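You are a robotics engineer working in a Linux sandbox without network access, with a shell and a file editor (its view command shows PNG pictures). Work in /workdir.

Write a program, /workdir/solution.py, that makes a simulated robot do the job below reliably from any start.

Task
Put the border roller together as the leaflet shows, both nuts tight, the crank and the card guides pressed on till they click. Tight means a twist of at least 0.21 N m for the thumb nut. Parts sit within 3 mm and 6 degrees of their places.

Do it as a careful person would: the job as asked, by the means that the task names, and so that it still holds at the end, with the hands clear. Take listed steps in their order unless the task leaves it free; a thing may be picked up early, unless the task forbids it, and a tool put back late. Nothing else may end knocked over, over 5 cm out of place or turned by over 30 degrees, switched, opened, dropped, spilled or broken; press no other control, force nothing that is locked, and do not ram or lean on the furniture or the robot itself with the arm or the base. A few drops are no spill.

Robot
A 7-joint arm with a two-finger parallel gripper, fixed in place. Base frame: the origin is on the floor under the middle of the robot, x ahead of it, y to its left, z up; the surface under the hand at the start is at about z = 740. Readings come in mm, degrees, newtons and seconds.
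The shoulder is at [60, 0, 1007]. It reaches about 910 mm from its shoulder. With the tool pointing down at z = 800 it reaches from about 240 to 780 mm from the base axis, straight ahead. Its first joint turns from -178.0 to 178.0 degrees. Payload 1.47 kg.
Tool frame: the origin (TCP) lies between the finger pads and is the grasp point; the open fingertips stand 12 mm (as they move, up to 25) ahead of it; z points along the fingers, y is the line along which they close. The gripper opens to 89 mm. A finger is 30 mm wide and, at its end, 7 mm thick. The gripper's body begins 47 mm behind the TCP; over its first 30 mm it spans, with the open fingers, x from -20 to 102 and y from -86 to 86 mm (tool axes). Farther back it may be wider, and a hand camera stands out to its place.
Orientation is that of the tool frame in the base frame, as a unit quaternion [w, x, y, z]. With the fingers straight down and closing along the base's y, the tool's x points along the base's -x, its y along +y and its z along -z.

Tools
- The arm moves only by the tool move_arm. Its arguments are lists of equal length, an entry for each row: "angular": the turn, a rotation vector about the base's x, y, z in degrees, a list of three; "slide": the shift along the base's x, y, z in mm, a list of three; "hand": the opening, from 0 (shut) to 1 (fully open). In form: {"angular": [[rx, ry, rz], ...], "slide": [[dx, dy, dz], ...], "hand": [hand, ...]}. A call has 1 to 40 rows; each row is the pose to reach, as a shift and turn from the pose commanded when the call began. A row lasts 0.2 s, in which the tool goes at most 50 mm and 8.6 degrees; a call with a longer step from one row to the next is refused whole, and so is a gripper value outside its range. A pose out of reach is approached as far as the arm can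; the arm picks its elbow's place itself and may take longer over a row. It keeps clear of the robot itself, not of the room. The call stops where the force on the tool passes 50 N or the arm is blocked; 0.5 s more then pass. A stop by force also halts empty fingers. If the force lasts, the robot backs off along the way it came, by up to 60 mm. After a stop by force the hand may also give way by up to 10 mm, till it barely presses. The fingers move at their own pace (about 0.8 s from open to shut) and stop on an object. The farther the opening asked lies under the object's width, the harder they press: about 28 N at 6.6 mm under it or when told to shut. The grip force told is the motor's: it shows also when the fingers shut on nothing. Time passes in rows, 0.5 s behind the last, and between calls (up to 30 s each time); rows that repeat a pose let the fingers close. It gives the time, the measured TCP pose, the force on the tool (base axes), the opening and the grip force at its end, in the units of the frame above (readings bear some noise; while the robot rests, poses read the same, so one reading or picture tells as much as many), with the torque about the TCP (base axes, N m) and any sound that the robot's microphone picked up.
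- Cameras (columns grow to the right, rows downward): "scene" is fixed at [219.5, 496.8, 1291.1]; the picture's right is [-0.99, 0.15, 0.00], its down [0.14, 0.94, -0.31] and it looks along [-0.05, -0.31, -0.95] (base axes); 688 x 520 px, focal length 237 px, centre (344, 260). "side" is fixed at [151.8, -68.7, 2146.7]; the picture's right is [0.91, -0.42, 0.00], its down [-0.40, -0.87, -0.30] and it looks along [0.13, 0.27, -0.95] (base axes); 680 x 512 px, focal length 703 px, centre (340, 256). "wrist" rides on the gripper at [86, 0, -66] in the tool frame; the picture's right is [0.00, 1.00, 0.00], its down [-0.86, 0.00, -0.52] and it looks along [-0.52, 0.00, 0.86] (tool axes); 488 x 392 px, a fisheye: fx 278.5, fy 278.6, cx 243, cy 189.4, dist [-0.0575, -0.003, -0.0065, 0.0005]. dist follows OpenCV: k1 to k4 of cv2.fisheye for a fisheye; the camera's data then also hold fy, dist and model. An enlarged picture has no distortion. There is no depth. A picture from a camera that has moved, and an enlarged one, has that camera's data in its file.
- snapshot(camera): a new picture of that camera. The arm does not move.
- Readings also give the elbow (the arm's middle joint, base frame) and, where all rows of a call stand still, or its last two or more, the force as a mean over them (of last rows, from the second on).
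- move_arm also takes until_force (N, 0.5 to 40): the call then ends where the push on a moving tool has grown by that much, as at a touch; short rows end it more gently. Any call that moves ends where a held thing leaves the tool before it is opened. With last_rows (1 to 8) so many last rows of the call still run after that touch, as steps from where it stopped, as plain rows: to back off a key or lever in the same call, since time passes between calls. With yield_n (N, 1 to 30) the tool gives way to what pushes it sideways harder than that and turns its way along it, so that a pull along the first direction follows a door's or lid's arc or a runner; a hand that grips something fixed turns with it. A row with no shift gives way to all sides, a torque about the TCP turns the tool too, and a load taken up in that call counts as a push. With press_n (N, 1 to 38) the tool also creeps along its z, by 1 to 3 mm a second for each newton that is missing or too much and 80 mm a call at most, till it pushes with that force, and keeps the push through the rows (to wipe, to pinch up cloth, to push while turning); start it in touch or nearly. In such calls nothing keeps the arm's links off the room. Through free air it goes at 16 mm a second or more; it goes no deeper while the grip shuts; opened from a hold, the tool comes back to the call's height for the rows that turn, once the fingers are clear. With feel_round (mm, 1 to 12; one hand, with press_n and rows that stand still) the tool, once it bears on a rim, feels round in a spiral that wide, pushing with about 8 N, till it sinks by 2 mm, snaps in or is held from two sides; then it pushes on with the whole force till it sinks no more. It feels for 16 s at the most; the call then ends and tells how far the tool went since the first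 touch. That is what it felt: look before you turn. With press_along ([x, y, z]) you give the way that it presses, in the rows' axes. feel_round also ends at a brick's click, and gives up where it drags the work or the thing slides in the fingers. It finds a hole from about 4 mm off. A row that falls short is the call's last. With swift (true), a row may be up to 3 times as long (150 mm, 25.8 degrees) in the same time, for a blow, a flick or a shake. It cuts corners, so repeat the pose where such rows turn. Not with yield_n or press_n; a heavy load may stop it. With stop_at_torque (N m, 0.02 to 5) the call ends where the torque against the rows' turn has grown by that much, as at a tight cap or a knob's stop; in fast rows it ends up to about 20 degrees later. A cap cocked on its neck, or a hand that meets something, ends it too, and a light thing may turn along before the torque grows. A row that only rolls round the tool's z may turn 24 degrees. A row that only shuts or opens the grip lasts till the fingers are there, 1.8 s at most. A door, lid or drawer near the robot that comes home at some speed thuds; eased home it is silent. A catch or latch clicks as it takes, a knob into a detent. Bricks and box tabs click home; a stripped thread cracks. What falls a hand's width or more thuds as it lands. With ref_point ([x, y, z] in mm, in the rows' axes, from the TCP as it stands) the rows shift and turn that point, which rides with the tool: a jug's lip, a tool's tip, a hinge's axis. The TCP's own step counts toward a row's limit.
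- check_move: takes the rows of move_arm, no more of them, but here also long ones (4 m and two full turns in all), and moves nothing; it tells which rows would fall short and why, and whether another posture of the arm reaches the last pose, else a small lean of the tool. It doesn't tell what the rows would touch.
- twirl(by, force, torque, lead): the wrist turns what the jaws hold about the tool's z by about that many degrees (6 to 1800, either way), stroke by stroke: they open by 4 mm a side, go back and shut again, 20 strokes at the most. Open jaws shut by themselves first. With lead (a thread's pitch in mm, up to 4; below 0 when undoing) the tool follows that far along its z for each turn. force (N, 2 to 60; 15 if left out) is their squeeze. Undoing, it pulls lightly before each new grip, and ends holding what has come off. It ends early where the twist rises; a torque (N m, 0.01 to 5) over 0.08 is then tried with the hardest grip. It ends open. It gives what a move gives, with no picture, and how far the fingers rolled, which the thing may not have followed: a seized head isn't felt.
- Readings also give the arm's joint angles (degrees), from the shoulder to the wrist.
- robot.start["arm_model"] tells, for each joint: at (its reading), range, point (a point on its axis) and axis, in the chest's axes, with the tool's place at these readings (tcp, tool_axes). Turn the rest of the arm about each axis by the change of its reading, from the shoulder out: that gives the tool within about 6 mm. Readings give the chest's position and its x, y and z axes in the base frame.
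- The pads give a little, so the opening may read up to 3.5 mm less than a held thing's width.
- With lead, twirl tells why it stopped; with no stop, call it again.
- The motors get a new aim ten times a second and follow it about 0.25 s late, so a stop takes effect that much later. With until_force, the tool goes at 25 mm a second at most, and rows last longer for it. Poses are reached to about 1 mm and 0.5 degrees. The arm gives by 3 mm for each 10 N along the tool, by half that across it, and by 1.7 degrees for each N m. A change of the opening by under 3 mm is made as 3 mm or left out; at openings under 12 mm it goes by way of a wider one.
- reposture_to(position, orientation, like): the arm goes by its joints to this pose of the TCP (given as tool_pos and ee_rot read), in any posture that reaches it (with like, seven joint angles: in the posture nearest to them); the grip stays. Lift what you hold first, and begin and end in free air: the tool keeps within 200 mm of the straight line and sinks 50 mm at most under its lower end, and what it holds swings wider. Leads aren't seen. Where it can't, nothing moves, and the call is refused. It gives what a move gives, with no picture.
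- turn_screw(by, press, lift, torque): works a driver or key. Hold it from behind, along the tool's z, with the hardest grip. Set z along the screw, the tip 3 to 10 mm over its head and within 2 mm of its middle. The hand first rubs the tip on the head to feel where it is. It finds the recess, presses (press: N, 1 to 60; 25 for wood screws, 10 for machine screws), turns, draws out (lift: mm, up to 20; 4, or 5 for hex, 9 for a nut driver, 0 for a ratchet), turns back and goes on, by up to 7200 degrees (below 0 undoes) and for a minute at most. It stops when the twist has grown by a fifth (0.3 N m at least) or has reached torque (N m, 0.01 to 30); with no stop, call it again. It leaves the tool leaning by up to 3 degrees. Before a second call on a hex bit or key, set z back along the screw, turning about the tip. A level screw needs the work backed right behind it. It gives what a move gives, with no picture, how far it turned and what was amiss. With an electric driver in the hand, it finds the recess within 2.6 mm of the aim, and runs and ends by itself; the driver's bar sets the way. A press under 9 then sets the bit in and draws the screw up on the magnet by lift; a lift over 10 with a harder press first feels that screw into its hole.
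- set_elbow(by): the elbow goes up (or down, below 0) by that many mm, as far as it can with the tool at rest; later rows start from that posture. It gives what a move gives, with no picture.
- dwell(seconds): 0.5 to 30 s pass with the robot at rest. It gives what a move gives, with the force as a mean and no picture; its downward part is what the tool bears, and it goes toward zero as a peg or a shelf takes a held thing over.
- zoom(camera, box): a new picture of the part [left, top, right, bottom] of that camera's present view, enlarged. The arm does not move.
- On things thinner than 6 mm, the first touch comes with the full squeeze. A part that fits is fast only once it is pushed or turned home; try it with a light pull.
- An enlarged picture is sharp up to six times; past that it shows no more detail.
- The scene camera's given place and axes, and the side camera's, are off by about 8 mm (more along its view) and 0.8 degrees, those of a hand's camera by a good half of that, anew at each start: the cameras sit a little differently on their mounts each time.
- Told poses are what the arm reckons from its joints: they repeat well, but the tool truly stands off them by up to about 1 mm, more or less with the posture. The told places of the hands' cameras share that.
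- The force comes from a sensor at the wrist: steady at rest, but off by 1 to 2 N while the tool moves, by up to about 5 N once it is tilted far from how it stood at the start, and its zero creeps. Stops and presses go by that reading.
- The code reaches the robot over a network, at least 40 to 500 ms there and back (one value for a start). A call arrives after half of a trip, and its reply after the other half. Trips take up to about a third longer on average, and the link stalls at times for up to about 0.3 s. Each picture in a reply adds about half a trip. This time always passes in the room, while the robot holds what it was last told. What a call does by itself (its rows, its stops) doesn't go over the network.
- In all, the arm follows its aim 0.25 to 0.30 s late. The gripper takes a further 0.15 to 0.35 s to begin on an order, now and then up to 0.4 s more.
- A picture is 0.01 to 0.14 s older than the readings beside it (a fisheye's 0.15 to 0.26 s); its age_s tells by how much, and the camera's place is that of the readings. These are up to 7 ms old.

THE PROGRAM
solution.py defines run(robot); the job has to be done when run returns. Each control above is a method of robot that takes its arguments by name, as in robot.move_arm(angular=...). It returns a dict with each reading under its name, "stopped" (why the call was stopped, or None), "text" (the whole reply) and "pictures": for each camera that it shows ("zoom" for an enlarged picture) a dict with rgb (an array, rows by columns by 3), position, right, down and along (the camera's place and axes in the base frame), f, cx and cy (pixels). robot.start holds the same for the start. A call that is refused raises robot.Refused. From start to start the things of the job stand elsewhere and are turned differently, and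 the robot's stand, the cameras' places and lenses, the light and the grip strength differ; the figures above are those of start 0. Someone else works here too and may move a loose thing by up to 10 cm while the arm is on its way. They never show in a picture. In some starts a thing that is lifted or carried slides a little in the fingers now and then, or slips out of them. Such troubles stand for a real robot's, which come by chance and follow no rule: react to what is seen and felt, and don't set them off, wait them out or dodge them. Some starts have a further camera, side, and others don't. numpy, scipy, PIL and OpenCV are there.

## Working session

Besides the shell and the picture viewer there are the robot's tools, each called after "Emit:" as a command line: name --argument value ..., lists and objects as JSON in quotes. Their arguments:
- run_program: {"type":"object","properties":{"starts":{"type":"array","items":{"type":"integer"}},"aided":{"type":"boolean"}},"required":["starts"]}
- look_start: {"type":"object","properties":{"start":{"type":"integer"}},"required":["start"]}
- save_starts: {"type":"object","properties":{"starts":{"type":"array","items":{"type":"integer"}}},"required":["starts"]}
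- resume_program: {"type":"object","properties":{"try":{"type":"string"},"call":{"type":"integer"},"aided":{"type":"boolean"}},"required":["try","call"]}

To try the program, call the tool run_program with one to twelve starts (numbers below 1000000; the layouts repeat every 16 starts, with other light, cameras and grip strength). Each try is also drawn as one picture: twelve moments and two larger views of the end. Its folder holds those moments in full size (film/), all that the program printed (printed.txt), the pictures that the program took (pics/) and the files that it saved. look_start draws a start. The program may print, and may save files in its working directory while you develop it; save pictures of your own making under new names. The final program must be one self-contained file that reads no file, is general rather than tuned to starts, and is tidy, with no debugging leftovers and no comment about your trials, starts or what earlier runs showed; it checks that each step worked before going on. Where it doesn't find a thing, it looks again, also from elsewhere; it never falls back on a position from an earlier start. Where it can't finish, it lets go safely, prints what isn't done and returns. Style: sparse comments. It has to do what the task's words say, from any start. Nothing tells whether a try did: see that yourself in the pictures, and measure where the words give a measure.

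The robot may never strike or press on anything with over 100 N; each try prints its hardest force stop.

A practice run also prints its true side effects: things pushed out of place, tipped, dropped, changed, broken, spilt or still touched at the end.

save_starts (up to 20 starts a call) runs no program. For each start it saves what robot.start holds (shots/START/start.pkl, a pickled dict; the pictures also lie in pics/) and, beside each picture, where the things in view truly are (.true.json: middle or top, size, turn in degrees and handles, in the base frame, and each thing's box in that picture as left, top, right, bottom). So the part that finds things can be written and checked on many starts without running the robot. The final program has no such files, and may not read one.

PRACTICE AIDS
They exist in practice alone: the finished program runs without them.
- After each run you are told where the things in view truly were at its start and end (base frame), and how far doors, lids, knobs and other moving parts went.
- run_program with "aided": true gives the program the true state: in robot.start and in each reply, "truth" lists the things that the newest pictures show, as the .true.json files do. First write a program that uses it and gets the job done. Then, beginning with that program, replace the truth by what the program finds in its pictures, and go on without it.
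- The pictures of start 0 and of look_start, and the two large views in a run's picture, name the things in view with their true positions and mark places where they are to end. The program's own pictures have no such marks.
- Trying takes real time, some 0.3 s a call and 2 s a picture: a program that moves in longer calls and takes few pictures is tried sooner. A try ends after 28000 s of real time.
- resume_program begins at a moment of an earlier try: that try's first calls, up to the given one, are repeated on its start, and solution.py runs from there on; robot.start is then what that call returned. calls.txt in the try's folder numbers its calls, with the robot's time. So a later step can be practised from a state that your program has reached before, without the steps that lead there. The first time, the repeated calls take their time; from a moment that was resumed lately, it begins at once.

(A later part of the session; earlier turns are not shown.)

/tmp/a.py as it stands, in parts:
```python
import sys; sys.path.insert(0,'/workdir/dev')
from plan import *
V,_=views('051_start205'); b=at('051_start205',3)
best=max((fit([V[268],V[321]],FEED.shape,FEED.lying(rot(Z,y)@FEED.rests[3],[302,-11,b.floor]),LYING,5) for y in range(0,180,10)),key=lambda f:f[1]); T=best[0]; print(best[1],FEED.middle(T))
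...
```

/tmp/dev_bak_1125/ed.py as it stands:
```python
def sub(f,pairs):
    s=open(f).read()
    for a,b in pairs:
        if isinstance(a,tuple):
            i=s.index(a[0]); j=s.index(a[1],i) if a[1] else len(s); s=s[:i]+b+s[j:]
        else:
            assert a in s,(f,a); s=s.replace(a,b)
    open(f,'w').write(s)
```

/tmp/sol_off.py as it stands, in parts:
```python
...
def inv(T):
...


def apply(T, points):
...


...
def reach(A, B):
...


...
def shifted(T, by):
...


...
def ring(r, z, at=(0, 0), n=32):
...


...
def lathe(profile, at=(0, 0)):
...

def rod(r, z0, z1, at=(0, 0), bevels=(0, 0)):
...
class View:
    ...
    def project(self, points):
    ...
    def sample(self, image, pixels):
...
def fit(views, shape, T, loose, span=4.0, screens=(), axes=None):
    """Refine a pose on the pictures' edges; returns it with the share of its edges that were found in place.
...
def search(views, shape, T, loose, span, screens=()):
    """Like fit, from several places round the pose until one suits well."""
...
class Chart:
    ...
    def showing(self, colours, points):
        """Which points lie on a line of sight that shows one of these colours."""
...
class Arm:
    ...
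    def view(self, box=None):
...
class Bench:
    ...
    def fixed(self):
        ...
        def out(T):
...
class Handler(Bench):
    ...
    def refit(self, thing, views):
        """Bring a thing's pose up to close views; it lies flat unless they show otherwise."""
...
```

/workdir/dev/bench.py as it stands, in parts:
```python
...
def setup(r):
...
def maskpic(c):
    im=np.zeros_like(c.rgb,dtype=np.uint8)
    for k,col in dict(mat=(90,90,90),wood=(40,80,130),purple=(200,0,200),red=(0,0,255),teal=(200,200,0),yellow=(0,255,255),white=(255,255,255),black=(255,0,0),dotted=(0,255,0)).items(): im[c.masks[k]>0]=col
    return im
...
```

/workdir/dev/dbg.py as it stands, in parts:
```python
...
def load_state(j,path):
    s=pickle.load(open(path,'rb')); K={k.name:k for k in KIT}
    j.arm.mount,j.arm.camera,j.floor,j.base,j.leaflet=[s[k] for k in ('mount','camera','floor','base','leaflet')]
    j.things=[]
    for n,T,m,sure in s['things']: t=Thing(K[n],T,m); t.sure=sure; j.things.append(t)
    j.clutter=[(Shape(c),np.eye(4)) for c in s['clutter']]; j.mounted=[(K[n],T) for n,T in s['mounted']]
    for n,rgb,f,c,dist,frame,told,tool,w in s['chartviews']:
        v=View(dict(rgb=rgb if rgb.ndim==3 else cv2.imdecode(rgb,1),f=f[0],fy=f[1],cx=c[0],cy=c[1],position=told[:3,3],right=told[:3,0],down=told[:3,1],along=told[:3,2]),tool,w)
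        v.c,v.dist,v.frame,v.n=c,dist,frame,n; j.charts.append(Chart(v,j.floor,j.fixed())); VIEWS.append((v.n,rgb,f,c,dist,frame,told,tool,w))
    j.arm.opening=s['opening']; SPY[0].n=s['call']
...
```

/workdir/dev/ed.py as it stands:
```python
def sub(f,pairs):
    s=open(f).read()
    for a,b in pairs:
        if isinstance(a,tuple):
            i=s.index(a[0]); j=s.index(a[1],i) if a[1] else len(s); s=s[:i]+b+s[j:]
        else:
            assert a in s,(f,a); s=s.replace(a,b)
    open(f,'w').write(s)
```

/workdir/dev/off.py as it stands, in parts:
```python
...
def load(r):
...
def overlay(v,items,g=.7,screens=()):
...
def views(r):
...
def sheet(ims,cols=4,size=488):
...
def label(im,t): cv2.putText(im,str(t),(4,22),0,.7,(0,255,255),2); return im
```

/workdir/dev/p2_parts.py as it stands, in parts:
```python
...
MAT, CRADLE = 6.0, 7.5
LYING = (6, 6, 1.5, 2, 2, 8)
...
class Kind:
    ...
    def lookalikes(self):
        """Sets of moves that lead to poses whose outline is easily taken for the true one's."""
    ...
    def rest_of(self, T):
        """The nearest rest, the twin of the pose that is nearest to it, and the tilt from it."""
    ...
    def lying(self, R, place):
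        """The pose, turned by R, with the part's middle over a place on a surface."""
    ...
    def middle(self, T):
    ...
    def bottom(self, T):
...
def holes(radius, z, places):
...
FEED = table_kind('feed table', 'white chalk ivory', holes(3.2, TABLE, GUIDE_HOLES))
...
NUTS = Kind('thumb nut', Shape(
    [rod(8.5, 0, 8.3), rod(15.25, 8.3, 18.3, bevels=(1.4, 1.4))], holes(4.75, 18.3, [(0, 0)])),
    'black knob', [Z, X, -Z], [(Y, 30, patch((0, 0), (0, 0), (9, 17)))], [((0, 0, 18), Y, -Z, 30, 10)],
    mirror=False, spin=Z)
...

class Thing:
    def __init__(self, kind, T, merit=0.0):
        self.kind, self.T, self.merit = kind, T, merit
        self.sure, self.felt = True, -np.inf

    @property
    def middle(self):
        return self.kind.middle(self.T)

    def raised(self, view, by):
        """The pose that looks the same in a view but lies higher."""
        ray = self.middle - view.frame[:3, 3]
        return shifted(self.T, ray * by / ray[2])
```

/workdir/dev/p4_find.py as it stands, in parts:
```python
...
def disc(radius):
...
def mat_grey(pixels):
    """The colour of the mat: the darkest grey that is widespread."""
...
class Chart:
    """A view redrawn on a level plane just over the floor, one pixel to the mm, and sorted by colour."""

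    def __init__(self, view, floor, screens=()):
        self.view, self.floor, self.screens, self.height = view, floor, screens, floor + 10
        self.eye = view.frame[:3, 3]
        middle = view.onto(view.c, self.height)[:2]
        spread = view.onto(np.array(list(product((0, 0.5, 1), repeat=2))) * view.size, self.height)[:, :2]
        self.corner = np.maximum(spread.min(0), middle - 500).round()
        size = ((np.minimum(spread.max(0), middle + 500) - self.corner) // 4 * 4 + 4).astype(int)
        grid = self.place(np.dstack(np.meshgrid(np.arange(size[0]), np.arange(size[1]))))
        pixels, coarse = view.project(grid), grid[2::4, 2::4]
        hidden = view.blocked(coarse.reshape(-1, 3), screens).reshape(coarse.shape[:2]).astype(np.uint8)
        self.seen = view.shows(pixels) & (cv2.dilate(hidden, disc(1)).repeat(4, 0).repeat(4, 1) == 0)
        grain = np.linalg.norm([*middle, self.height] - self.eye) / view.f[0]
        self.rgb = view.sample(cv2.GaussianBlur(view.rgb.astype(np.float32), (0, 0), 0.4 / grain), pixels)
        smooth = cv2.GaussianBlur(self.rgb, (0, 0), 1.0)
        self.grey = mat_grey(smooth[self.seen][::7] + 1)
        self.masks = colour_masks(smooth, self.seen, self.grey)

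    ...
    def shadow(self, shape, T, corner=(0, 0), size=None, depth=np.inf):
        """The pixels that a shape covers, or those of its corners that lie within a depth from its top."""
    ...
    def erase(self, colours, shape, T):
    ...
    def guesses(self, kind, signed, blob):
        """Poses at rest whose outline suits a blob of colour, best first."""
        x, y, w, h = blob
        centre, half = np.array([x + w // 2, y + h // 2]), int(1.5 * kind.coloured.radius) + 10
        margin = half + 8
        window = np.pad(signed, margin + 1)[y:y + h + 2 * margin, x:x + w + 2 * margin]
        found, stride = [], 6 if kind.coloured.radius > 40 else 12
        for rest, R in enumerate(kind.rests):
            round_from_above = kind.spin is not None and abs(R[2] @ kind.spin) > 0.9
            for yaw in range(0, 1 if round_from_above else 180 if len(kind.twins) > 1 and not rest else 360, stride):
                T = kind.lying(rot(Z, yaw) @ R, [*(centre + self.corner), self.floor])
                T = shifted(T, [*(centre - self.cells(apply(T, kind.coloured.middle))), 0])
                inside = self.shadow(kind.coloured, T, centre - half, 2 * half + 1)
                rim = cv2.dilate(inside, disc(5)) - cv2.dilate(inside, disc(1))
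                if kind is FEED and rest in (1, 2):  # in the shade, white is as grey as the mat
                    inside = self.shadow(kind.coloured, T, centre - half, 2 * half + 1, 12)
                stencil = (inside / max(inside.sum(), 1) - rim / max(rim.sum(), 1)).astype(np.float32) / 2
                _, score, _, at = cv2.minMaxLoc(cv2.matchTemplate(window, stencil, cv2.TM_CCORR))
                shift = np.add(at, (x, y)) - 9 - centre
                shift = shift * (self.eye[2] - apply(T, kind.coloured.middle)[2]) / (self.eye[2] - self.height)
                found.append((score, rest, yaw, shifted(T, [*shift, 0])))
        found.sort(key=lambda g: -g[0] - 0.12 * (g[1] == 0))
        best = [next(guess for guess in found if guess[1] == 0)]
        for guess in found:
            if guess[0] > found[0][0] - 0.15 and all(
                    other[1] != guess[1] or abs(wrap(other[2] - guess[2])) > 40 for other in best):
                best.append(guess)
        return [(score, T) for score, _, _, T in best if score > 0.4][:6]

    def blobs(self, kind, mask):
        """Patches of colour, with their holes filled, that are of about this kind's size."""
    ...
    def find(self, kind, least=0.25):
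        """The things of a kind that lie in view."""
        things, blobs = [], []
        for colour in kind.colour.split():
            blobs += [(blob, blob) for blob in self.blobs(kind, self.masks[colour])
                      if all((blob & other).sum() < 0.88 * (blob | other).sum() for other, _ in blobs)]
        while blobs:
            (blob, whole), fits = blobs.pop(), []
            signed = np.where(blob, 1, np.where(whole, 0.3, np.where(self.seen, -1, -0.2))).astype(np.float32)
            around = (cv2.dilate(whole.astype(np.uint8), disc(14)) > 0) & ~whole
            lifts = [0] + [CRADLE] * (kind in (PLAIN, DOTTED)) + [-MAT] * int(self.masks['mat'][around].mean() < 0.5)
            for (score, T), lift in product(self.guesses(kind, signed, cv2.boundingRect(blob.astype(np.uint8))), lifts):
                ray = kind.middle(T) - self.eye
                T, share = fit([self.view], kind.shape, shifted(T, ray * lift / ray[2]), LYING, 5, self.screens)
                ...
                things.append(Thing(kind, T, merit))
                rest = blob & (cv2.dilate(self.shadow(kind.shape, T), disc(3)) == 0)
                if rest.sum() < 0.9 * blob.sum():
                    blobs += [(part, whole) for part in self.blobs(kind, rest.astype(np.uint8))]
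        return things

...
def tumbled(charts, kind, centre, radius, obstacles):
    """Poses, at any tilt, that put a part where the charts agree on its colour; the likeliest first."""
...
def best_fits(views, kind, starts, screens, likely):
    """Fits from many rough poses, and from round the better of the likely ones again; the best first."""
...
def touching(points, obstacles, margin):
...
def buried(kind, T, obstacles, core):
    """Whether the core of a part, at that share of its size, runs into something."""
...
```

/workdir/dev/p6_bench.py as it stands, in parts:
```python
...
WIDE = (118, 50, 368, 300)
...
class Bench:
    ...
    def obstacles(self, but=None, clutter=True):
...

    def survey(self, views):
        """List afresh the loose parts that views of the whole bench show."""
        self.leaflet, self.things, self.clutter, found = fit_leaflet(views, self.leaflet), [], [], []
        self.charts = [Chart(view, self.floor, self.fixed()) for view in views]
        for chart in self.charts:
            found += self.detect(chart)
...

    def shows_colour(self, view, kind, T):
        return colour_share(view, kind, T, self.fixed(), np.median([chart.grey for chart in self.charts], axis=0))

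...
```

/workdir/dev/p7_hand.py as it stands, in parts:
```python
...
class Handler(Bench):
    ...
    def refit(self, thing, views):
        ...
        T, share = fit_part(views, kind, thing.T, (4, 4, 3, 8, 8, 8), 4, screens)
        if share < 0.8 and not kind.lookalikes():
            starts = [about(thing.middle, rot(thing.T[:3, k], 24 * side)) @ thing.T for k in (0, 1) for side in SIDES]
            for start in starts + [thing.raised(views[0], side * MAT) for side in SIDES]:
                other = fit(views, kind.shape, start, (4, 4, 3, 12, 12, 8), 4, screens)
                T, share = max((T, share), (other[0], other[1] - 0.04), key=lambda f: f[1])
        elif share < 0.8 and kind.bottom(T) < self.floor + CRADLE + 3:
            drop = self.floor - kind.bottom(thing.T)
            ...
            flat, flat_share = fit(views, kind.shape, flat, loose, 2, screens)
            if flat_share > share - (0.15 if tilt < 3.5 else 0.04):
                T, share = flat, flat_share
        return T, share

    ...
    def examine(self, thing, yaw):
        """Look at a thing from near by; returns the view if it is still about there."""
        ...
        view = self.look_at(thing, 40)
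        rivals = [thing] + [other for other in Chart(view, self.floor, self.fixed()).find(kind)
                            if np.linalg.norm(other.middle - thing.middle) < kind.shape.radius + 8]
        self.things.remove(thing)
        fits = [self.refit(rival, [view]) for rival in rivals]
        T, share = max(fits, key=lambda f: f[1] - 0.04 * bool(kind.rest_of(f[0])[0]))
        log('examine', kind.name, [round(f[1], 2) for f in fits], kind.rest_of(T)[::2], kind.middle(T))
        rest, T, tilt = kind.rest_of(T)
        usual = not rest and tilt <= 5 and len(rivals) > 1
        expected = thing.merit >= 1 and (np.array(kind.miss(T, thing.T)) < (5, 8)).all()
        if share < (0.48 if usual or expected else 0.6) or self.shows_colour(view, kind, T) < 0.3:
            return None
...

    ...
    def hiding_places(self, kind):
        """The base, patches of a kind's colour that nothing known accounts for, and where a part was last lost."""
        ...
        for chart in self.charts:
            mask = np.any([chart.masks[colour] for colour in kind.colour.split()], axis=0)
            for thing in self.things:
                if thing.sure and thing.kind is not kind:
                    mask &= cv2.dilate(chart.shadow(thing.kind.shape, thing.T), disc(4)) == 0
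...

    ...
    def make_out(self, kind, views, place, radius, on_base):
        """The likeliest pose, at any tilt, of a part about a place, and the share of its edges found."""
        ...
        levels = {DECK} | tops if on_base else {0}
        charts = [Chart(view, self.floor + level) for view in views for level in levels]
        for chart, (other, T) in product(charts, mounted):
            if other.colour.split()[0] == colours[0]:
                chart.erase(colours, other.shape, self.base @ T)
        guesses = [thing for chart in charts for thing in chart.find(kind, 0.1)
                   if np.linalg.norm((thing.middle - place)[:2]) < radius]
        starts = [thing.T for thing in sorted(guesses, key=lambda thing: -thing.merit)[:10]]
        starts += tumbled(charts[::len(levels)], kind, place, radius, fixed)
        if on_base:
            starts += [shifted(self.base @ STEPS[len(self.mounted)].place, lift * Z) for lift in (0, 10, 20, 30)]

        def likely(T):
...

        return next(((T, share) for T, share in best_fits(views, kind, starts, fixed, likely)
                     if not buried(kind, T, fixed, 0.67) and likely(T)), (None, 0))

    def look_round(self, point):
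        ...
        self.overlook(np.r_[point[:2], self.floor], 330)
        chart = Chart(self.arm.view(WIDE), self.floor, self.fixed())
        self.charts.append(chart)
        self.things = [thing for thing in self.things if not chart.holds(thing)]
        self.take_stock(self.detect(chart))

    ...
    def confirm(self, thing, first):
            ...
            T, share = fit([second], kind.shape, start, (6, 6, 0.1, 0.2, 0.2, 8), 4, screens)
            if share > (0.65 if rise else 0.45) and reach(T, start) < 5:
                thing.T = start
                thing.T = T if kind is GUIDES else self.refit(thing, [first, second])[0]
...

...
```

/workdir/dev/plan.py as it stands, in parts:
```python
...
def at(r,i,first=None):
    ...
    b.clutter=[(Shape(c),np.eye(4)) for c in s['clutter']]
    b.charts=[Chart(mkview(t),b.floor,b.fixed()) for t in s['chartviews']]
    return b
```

```bash
cd /workdir/dev; cat > /tmp/e.py <<'EOF'
import sys; sys.path.insert(0,'/workdir/dev')
from ed import sub
sub('p4_find.py',[
("""        self.rgb = view.sample(cv2.GaussianBlur(view.rgb.astype(np.float32), (0, 0), 0.4 / grain), pixels)
        smooth = cv2.GaussianBlur(self.rgb, (0, 0), 1.0)
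""","""        rgb = view.sample(cv2.GaussianBlur(view.rgb.astype(np.float32), (0, 0), 0.4 / grain), pixels)
        smooth = cv2.GaussianBlur(rgb, (0, 0), 1.0)
"""),
("""        pixels, coarse = view.project(grid), grid[2::4, 2::4]
""","""        pixels, coarse = np.array([view.project(row) for row in grid], np.float32), grid[2::4, 2::4]
"""),
("""        best = [next(guess for guess in found if guess[1] == 0)]
""","""        always = len(kind.rests) if kind is FEED else 1
        best = [next(guess for guess in found if guess[1] == rest) for rest in range(always)]
"""),
("if score > 0.4][:6]","if score > 0.4][:always + 5]"),
("""                rest = blob & (cv2.dilate(self.shadow(kind.shape, T), disc(3)) == 0)
                if rest.sum() < 0.9 * blob.sum():
                    blobs += [(part, whole) for part in self.blobs(kind, rest.astype(np.uint8))]
""","""                rest = blob & (cv2.dilate(self.shadow(kind.shape, T), disc(3)) == 0)
                blobs += [(part, whole) for part in self.blobs(kind, rest) if part.sum() < 0.9 * blob.sum()]
"""),
])
sub('p2_parts.py',[
("holes(4.75, 18.3, [(0, 0)])),","holes(4.75, 18.3, [(0, 0)])\n    + [(ring(radius, 0), -Z) for radius in (4.3, 8.5)]),"),
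])
EOF
python3 /tmp/e.py; OMP_NUM_THREADS=1 timeout 200 python3 -u /tmp/a.py; cat > /tmp/b.py <<'EOF'
import sys; sys.path.insert(0,'/workdir/dev')
from plan import *
V,_=views('051_start205'); b=at('051_start205',3)
for n in (268,296,321,378,393,408,415):
    print(n,[(round(t.merit,2),t.middle.round(),FEED.rest_of(t.T)[0]) for t in Chart(V[n],b.floor,b.fixed()).find(FEED)])
V,_=views('051_start203'); b=at('051_start203',14); ims=[]
v=V[1321]
for t in Chart(v,b.floor,b.fixed()).find(NUTS):
    T,s=b.refit(t,[v]); print(t.merit,s,NUTS.middle(T),NUTS.rest_of(T)[::2]); ims.append(overlay(v,[(NUTS.shape,T)])[100:400,100:400])
for n in (1283,1289):
  v=V[n]
  for t in Chart(v,b.floor,b.fixed()).find(NUTS):
    T,s=b.refit(t,[v]); print(t.merit,s,NUTS.middle(T),NUTS.rest_of(T)[::2]); ims.append(overlay(v,[(NUTS.shape,T)]))
sheet(ims,3,600)
EOF
OMP_NUM_THREADS=1 timeout 200 python3 -u /tmp/b.py
```

```text
0.7286821705426356 [301.97 -12.26 767.98]
268 share 0.68 | white true 0.46 0.42/0 0.73/1 0.50/2 0.43/3 0.67/1 0.67/1 | chalk true 0.31 0.56/1 0.52/1 0.52/1 0.49/1 0.48/1 0.48/1 | ivory true 0.49 0.48/0 0.74/1 0.47/2 0.48/3 0.72/1 0.70/1 0.65/1 0.64/1
296 share 0.84 | white true 0.48 0.43/0 0.76/1 0.53/2 0.44/3 0.69/1 0.64/1 0.62/1 | chalk true 0.31 0.56/1 0.55/1 0.52/1 0.51/1 0.51/1 0.50/1 0.48/1 | ivory true 0.59 0.52/0 0.75/1 0.49/2 0.55/3 0.72/1 0.67/1 0.66/1 0.65/1
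321 share 0.82 | white true 0.31 0.44/1 0.44/1 0.42/1 | chalk true 0.25  | ivory true 0.36 0.46/1 0.43/1 0.43/1 0.41/1 0.40/1
378 share 0.80 | white true 0.54 0.46/0 0.79/1 0.53/2 0.50/3 0.72/1 0.66/1 0.66/1 | chalk true 0.31 0.58/1 0.56/1 0.54/1 0.54/1 0.53/1 0.52/1 0.50/1 0.49/1 | ivory true 0.60 0.51/0 0.76/1 0.50/2 0.56/3 0.73/1 0.68/1 0.66/1
393 share 0.69 | white true -0.06  | white true 0.16 0.42/0 0.67/1 0.60/2 0.63/1 0.60/1 0.55/1 0.53/1 | chalk true 0.10  | ivory true -0.06  | ivory true 0.06 0.49/0 0.76/1 0.63/2 0.44/3 0.74/1 0.70/1 0.67/1 0.65/1 0.63/1
408 share 0.77 | white true 0.37 0.51/0 0.83/1 0.47/2 0.52/3 0.76/1 0.75/1 0.73/1 | chalk true 0.26 0.56/1 0.56/1 0.50/1 0.50/1 0.47/1 0.47/1 0.46/1 | ivory true 0.34 0.51/0 0.80/1 0.47/2 0.52/3 0.73/1 0.72/1 0.69/1
415 share 0.52 | white true 0.15  | ivory true 0.16 
268 []
296 []
321 []
378 [(0.37, array([301., -12., 767.]), 3)]
393 []
408 []
415 []
0.2861481914296746 0.5181395348837209 [554.39 206.63 746.68] (0, 15.059586609040398)
0.36218131252481967 0.5614035087719298 [552.7  205.32 749.17] (2, 7.68396281626435e-06)
0.46064813155680895 0.9175257731958762 [594.03  41.54 749.17] (0, 7.917571076845593e-06)
0.6008823222751859 0.7164948453608248 [592.71  41.46 755.17] (2, 4.4355163802562685e-05)
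0.43287930680417464 0.6302521008403361 [593.97  41.83 753.26] (0, 4.708920332023083)
0.44790721296875796 0.6962025316455697 [594.07  41.65 755.17] (2, 1.8070981951380476e-05)
```

View /tmp/m.png

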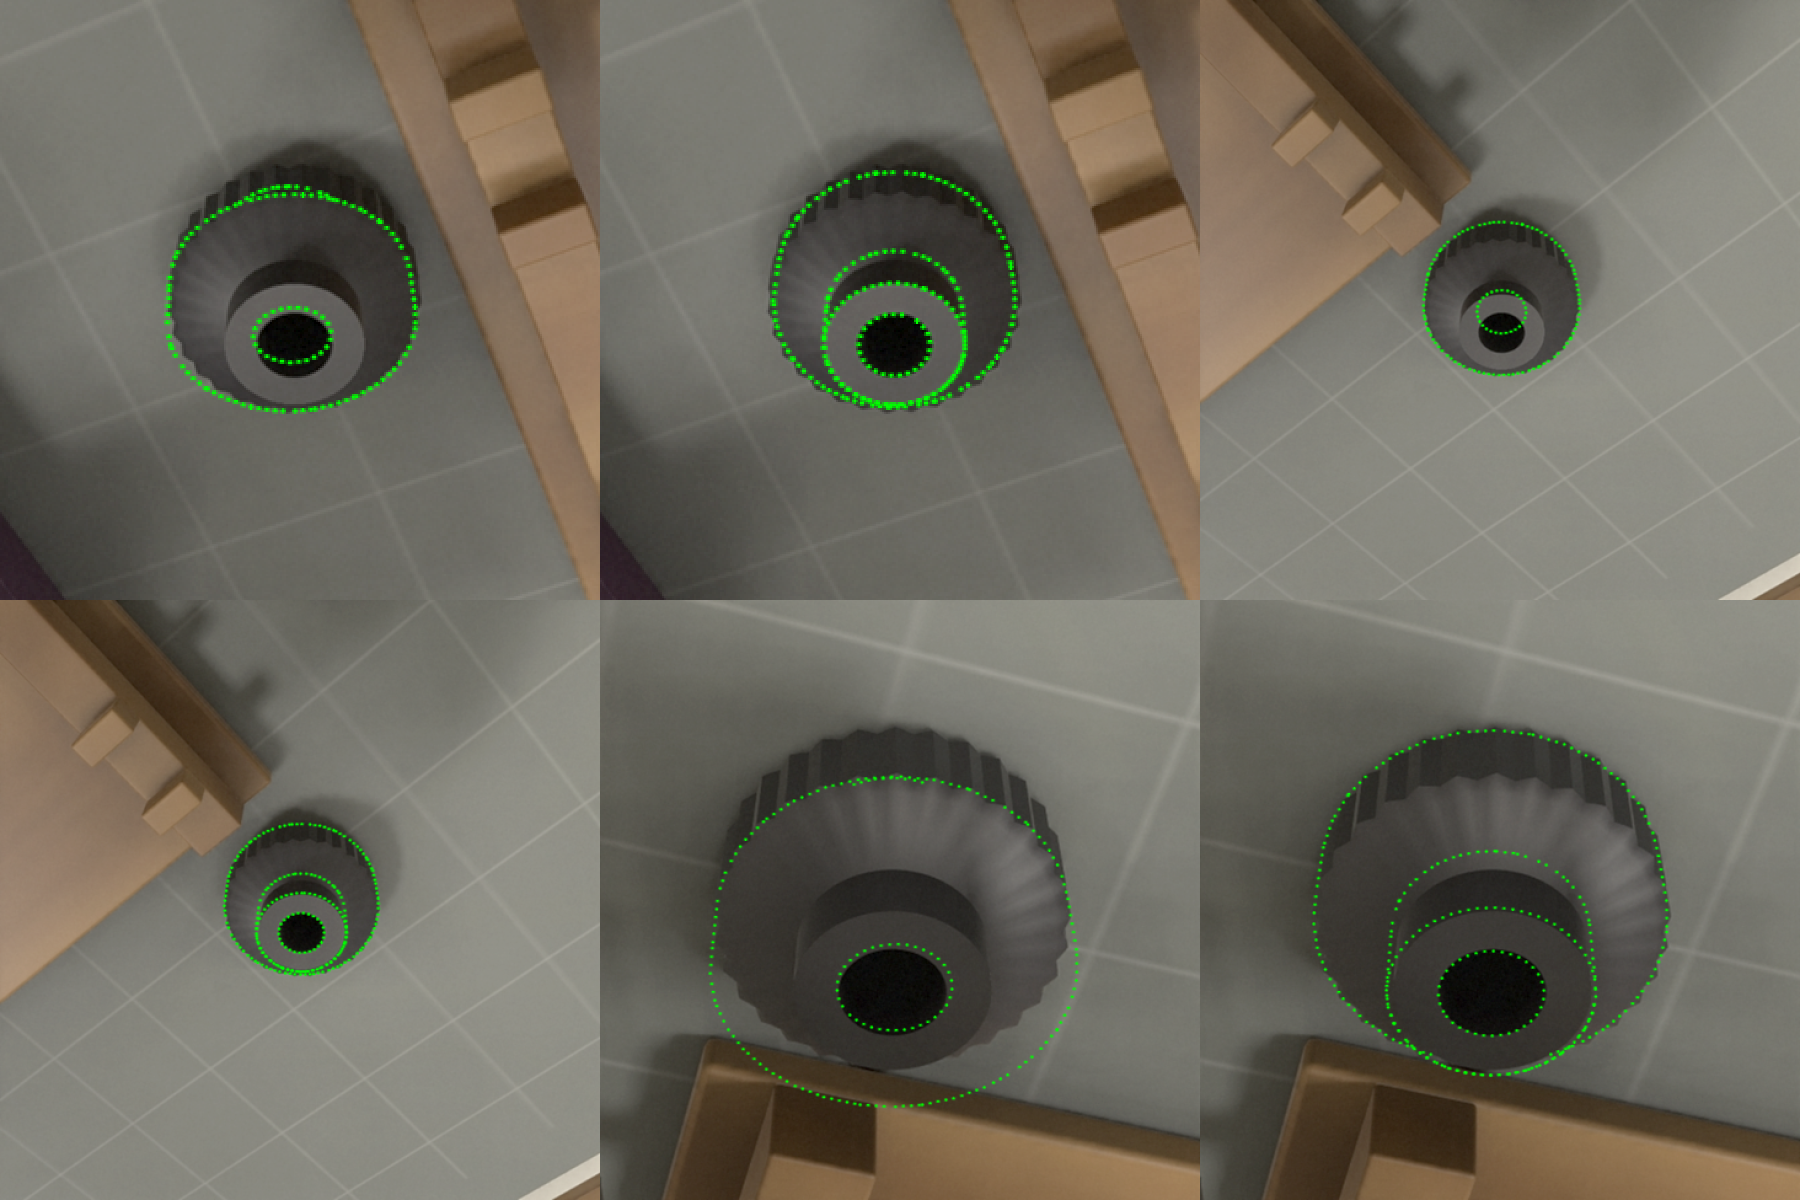

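```bash
cd /workdir/dev; cat > /tmp/e.py <<'EOF'
import sys; sys.path.insert(0,'/workdir/dev')
from ed import sub
sub('p2_parts.py',[
("""    [rod(8.5, 0, 8.3), rod(15.25, 8.3, 18.3, bevels=(1.4, 1.4))], holes(4.75, 18.3, [(0, 0)])
    + [(ring(radius, 0), -Z) for radius in (4.3, 8.5)]),""",
"""    [rod(8.4, 0, 5.8), lathe([(8.4, 5.8), (15.25, 9.8), (15.25, 16.9), (13.85, 18.3)])],
    holes(4.75, 18.3, [(0, 0)]) + [(ring(radius, 0), -Z) for radius in (4.4, 8.4)]),"""),
])
EOF
python3 /tmp/e.py; cat > /tmp/b.py <<'EOF'
import sys; sys.path.insert(0,'/workdir/dev')
from plan import *
def one(r):
    cv2.setNumThreads(1); out=[]
    try: N=pickle.load(open(f'/workdir/runs/{r}/notes.pkl','rb')); V,ex=views(r)
    except Exception: return out
    floor=ex[2]
    for k,ns,T,tag in N:
        if k!='thumb nut' or tag!='mat' or NUTS.rest_of(T)[0]==1: continue
        v=V[ns[0]]; res=[]
        for rest in (0,2):
            for lev in (0,-MAT):
                t=Thing(NUTS,NUTS.lying(NUTS.rests[rest],[*NUTS.middle(T)[:2],NUTS.middle(T)[2]-9.15])); P=t.raised(v,floor+lev-NUTS.bottom(t.T))
                res.append(max(fit([v],NUTS.shape,shifted(P,d),(4,4,.1,.1,.1,3),4)[1] for d in [0*X,*ring(2.5,0,n=4)]))
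        out.append((r,ns[0],NUTS.rest_of(T)[0],np.array(res)))
    return out
R=sorted(f.split('/')[-2] for f in glob.glob('/workdir/runs/0[3-5]*/notes.pkl'))[-75:]
with Pool(2) as p: res=sum(p.map(one,R),[])
up=np.array([x[3] for x in res if x[2]==0]); print(len(up),'upright',np.percentile(up,[0,10,50,90,100],axis=0))
for x in res:
    if x[2]==2 or x[3][2:].max()>0.68: print(x)
EOF
OMP_NUM_THREADS=1 timeout 400 python3 -u /tmp/b.py; cat > /tmp/c.py <<'EOF'
import sys; sys.path.insert(0,'/workdir/dev')
from plan import *
ims=[]
for r in sorted(f.split('/')[-2] for f in glob.glob('/workdir/runs/051*/state0.pkl'))+['045_start197','045_start190','045_start191','045_start192']:
    b,_=setup(r); g=apply(b.leaflet,np.dstack([*np.meshgrid(np.arange(-500,500,2.),np.arange(100,-500,-2.)),np.zeros((300,500))]))
    seen=sum(c.showing(['seen'],g)*1. for c in b.charts); mat=sum(c.showing(['mat'],g)*1. for c in b.charts)
    im=np.dstack([255*mat/np.maximum(seen,1)]*3).astype(np.uint8); im[seen==0]=(120,0,0); cv2.rectangle(im,(250-165,50),(250+165,50+190),(0,0,255)); ims.append(label(im,r[-3:]))
sheet(ims,4,450)
EOF
OMP_NUM_THREADS=1 timeout 400 python3 -u /tmp/c.py
```

```text
145 upright [[0.42 0.39 0.19 0.15]
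 [0.79 0.5  0.22 0.17]
 [0.93 0.57 0.31 0.2 ]
 [1.   0.68 0.36 0.38]
 [1.   0.99 0.8  0.62]]
('051_start203', 1283, 2, array([0.52, 0.77, 0.82, 0.61]))
('051_start203', 1321, 0, array([0.42, 0.76, 0.8 , 0.62]))
```

View /tmp/m.png

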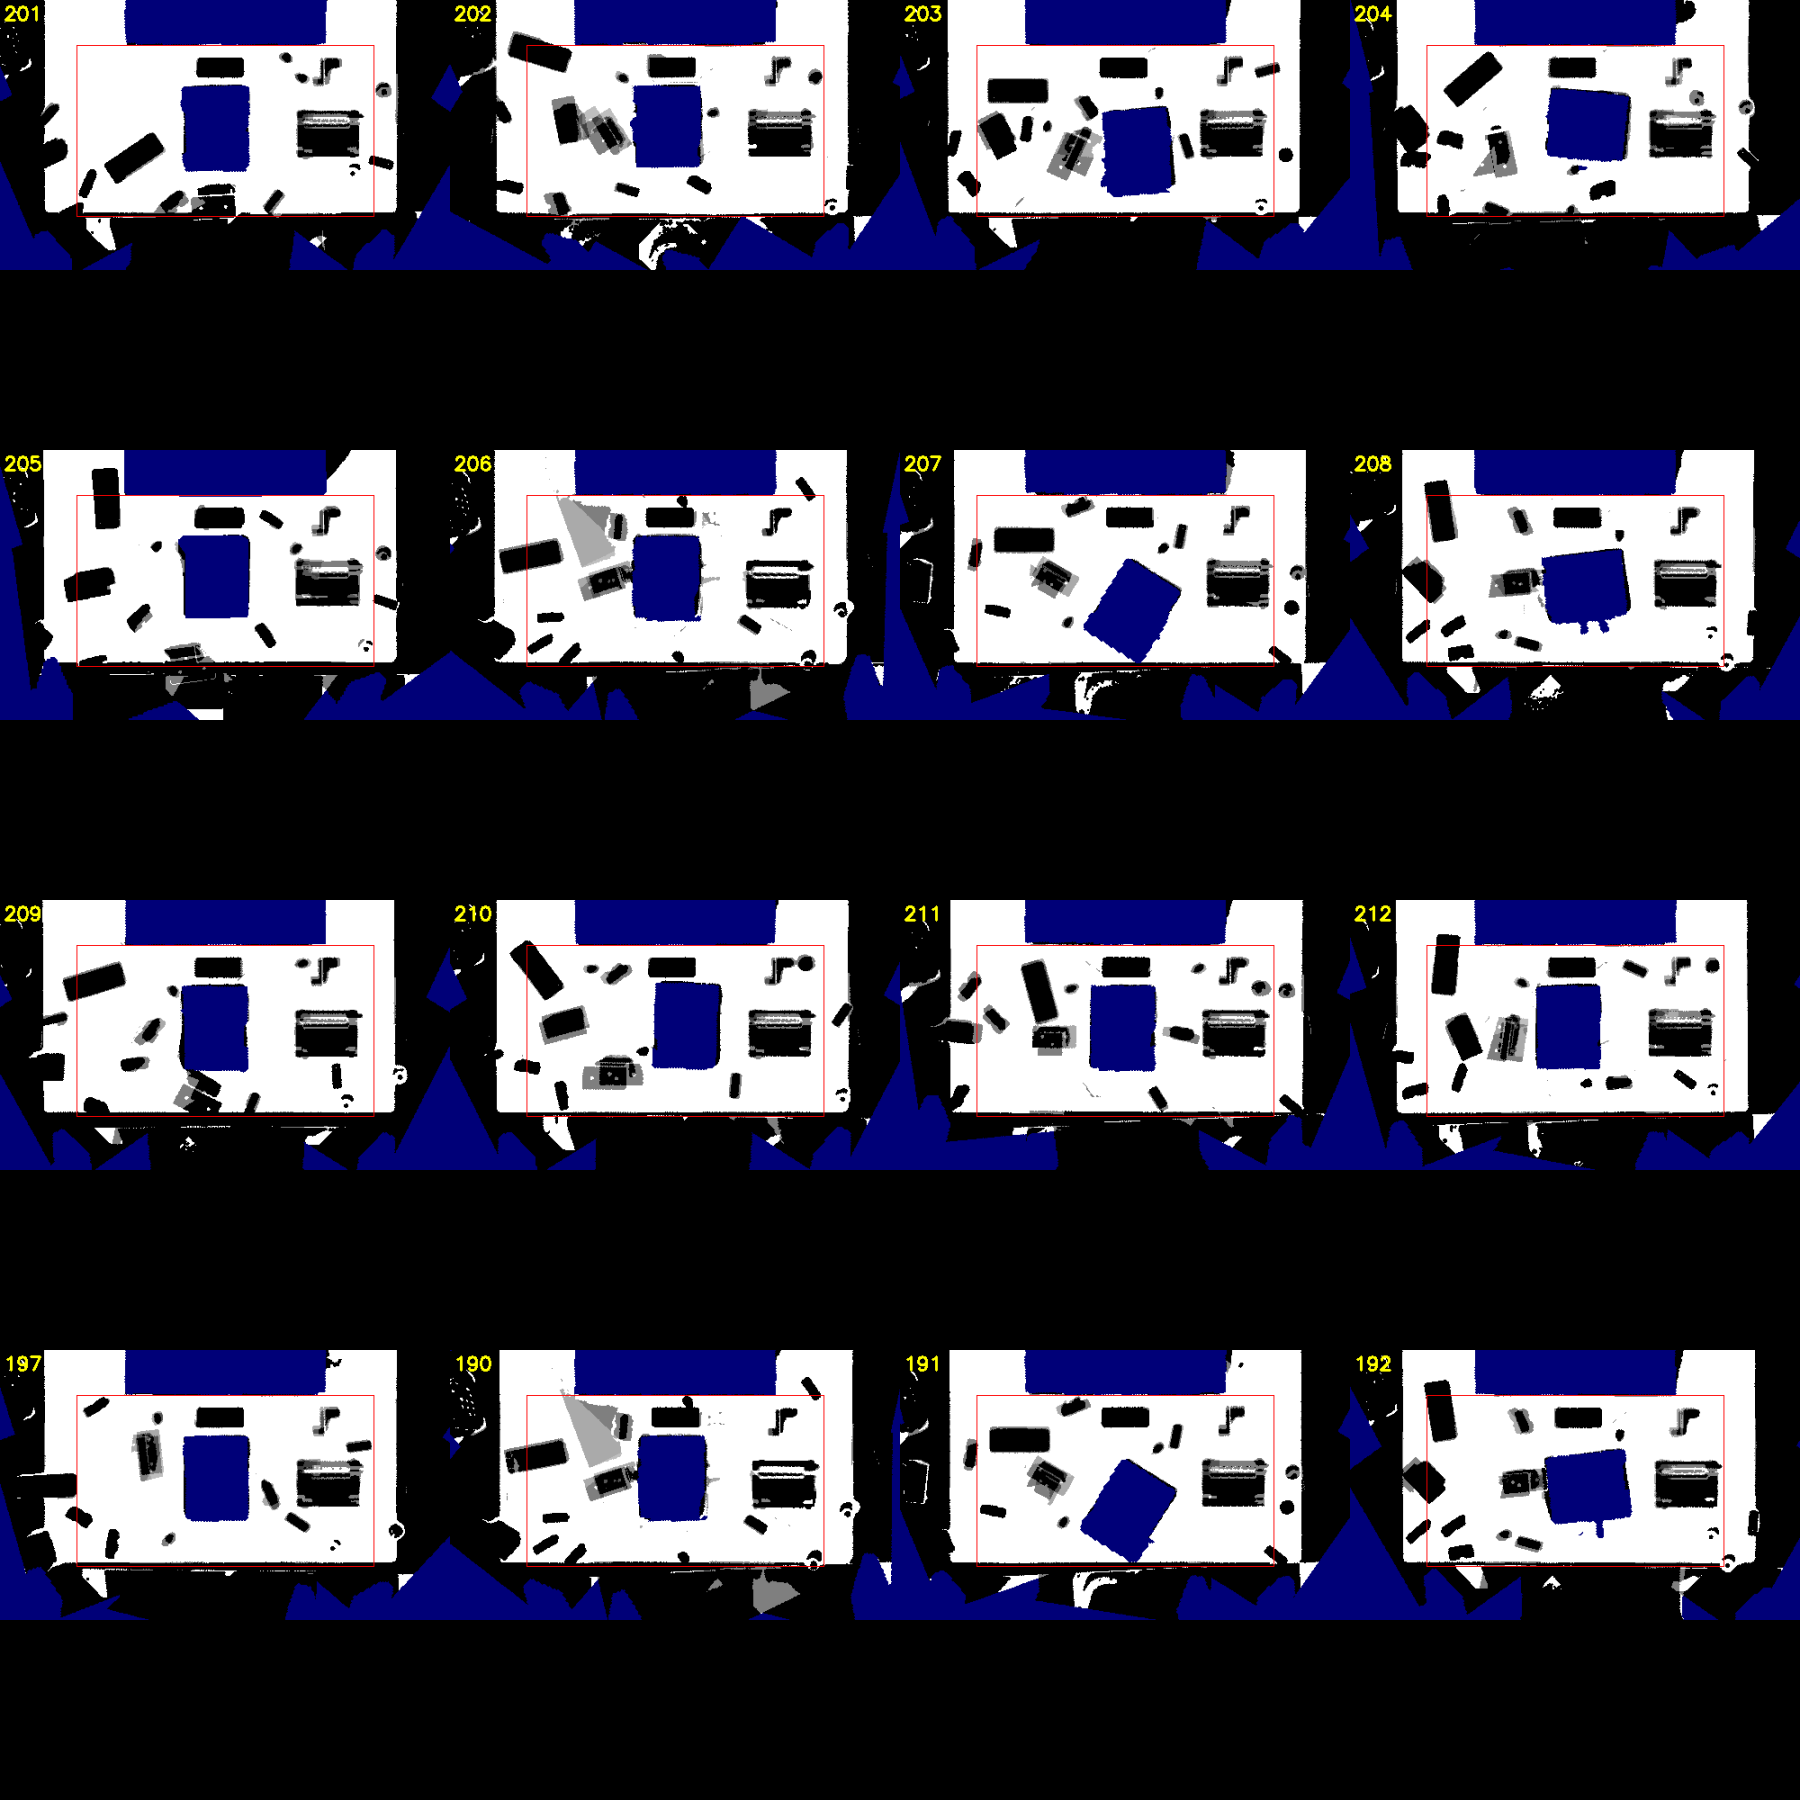

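```bash
cd /workdir/dev; cat > /tmp/e.py <<'EOF'
import sys; sys.path.insert(0,'/workdir/dev')
from ed import sub
sub('p2_parts.py',[
("""

class Thing:""","""

def over_mat(leaflet, points, margin=0):
    \"\"\"Which points lie over the mat, at whose back the leaflet stands.\"\"\"
    local = apply(inv(leaflet), points)
    return (np.abs(local[..., 0]) < 385 - margin) & (local[..., 1] > margin - 370)


class Thing:"""),
])
sub('p4_find.py',[
("def __init__(self, view, floor, screens=()):","def __init__(self, view, floor, screens=(), leaflet=None):"),
("""        self.grey = mat_grey(smooth[self.seen][::7] + 1)
""","""        self.inner = self.seen if leaflet is None else self.seen & over_mat(leaflet, grid)
        self.grey = mat_grey(smooth[self.inner if self.inner.sum() > 0.3 * self.seen.sum() else self.seen][::7] + 1)
"""),
])
sub('p6_bench.py',[
("""        self.charts = [Chart(view, self.floor, self.fixed()) for view in views]
""","""        self.charts = [self.chart(view) for view in views]
"""),
("""    def survey(self, views):""","""    def chart(self, view):
        return Chart(view, self.floor, self.fixed(), self.leaflet)

    def survey(self, views):"""),
("""    def shows_colour(self""","""    def sunk(self, kind, T):
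        \"\"\"Whether a pose reaches down into the mat or the bench.\"\"\"
        points = apply(T, kind.shape.vertices)
        return (points[:, 2] < self.floor - 3.5 - MAT * ~over_mat(self.leaflet, points, 20)).any()

    def shows_colour(self"""),
])
sub('p7_hand.py',[
("""        if share < 0.8 and not kind.lookalikes():
""","""        share -= 0.2 * self.sunk(kind, T)
        if share < 0.8 and not kind.lookalikes():
"""),
("""                T, share = max((T, share), (other[0], other[1] - 0.04), key=lambda f: f[1])
""","""                T, share = max((T, share), (other, found - 0.04 - 0.2 * self.sunk(kind, other)), key=lambda f: f[1])
"""),
("                other = fit(views, kind.shape, start, (4, 4, 3, 12, 12, 8), 4, screens)","                other, found = fit(views, kind.shape, start, (4, 4, 3, 12, 12, 8), 4, screens)"),
("""            if flat_share > share - (0.15 if tilt < 3.5 else 0.04):
""","""            flat_share -= 0.2 * self.sunk(kind, flat)
            if flat_share > share - (0.15 if tilt < 3.5 else 0.04):
"""),
("""        rivals = [thing] + [other for other in Chart(view, self.floor, self.fixed()).find(kind)
""","""        rivals = [thing] + [other for other in self.chart(view).find(kind)
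"""),
("""        T, share = max(fits, key=lambda f: f[1] - 0.04 * bool(kind.rest_of(f[0])[0]))
""","""        T, share = max(fits, key=lambda f: f[1] - 0.04 * bool(kind.rest_of(f[0])[0]))
        if kind is NUTS and T[2, 2] > 0.9:  # upside down it has the same outline
            flipped = kind.lying(kind.rests[2], [*kind.middle(T)[:2], max(self.floor, kind.bottom(T))])
            other = search([view], kind.shape, flipped, LYING, 4)
            T, share = other if other[1] > 0.68 else (T, share)
"""),
("""            mask = np.any([chart.masks[colour] for colour in kind.colour.split()], axis=0)
""","""            mask = np.any([chart.masks[colour] for colour in kind.colour.split()], axis=0)
            mask &= chart.inner | (kind is not FEED)
"""),
("""        charts = [Chart(view, self.floor + level) for view in views for level in levels]
        for chart, (other, T) in product(charts, mounted):
            if other.colour.split()[0] == colours[0]:
                chart.erase(colours, other.shape, self.base @ T)
        guesses = [thing for chart in charts for thing in chart.find(kind, 0.1)
                   if np.linalg.norm((thing.middle - place)[:2]) < radius]
        starts = [thing.T for thing in sorted(guesses, key=lambda thing: -thing.merit)[:10]]
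        starts += tumbled(charts[::len(levels)], kind, place, radius, fixed)
""","""        charts, guesses = [], []
        for level, view in product(sorted(levels), views):
            chart = Chart(view, self.floor + level, (), self.leaflet)
            for other, T in mounted:
                if other.colour.split()[0] == colours[0]:
                    chart.erase(colours, other.shape, self.base @ T)
            charts += [chart] * (level == min(levels))
            guesses += [guess for guess in chart.find(kind, 0.1) if np.linalg.norm((guess.middle - place)[:2]) < radius]
        starts = [guess.T for guess in sorted(guesses, key=lambda guess: -guess.merit)[:10]]
        starts += tumbled(charts, kind, place, radius, fixed)
"""),
("""        return next(((T, share) for T, share in best_fits(views, kind, starts, fixed, likely)
                     if not buried(kind, T, fixed, 0.67) and likely(T)), (None, 0))
""","""        def at_rest(T):
            borne = kind.bottom(T) < self.floor + 12 or touching(apply(T, kind.shape.skin), self.obstacles(), 5)
            return borne and not self.sunk(kind, T) and not buried(kind, T, fixed, 0.67)

        return next(((T, share) for T, share in best_fits(views, kind, starts, fixed, likely)
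                     if at_rest(T) and likely(T)), (None, 0))
"""),
("""        chart = Chart(self.arm.view(WIDE), self.floor, self.fixed())
        self.charts.append(chart)
""","""        chart = self.chart(self.arm.view(WIDE))
        self.charts = self.charts[:8] + self.charts[8:][-3:] + [chart]
"""),
("""            if share > (0.65 if rise else 0.45) and reach(T, start) < 5:
""","""            if share > (0.65 if rise or self.sunk(kind, T) else 0.45) and reach(T, start) < 5:
"""),
])
EOF
python3 /tmp/e.py; sed -i 's/im=np.zeros_like(c.rgb,dtype=np.uint8)/im=np.zeros((*c.seen.shape,3),np.uint8)/; s/Chart(mkview(t),b.floor,b.fixed())/b.chart(mkview(t))/' bench.py plan.py; sed -i 's/Chart(v,j.floor,j.fixed())/j.chart(v)/' dbg.py; sed -i '/^    ims=\[\]$/,$d' bench.py; python3 fin.py /tmp/f.py; cat > /tmp/b.py <<'EOF'
import sys; sys.path.insert(0,'/workdir/dev')
from plan import *
V,_=views('051_start205'); b=at('051_start205',3)
b.things=[t for t in b.things if t.kind is not FEED]; b.charts.append(b.chart(V[268])); b.lost_at=np.array([360,50,800.])
print([p.round() for p in b.hiding_places(FEED)])
for ns in ([321,325,327],[354,357,361],[423,427,429],[453,456,460]):
    t=time.time(); T,s=b.make_out(FEED,[V[n] for n in ns],np.array([302,-11,b.floor]),85,False); print(ns,s,None if T is None else (FEED.middle(T),FEED.rest_of(T)[0]),time.time()-t)
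V,_=views('051_start203'); b=at('051_start203',14)
b.travel=lambda *a:None; b.vantage=lambda *a:None; b.arm.jaws=lambda *a:None
for n,p in ((1321,[556.4,206,747.03]),(1283,[594,41.5,749.2])):
    b.look_at=lambda *a:V[n]; th=Thing(NUTS,NUTS.lying(np.eye(3),np.array(p)-9.15*Z),1.0); b.things.append(th)
    print(b.examine(th,0) is not None,th.middle,NUTS.rest_of(th.T)[::2])
EOF
OMP_NUM_THREADS=1 timeout 400 python3 -u /tmp/b.py
```

```text
attrs never read set()
unused def run
undefined set()
unused global _
2326 lines; longest 120
[array([ 457., -112.,  746.]), array([296., -21., 746.]), array([874., 210., 746.]), array([ 655., -515.,  746.]), array([360.,  50., 746.])]
[321, 325, 327] 0.7339331619537275 (array([301.55, -12.  , 767.24]), 3) 36.921345710754395
[354, 357, 361] 0.7128589263420724 (array([301.31, -11.68, 767.49]), 3) 28.020063400268555
[423, 427, 429] 0.41581632653061223 (array([299.72, -10.34, 768.92]), 2) 59.0460946559906
[453, 456, 460] 0.4804804804804805 (array([ 274.79, -106.76,  765.63]), 2) 46.24131965637207
True [555.74 206.62 755.17] (2, 4.59850443365775e-05)
True [592.57  41.52 755.11] (2, 0.4017489193725595)
```

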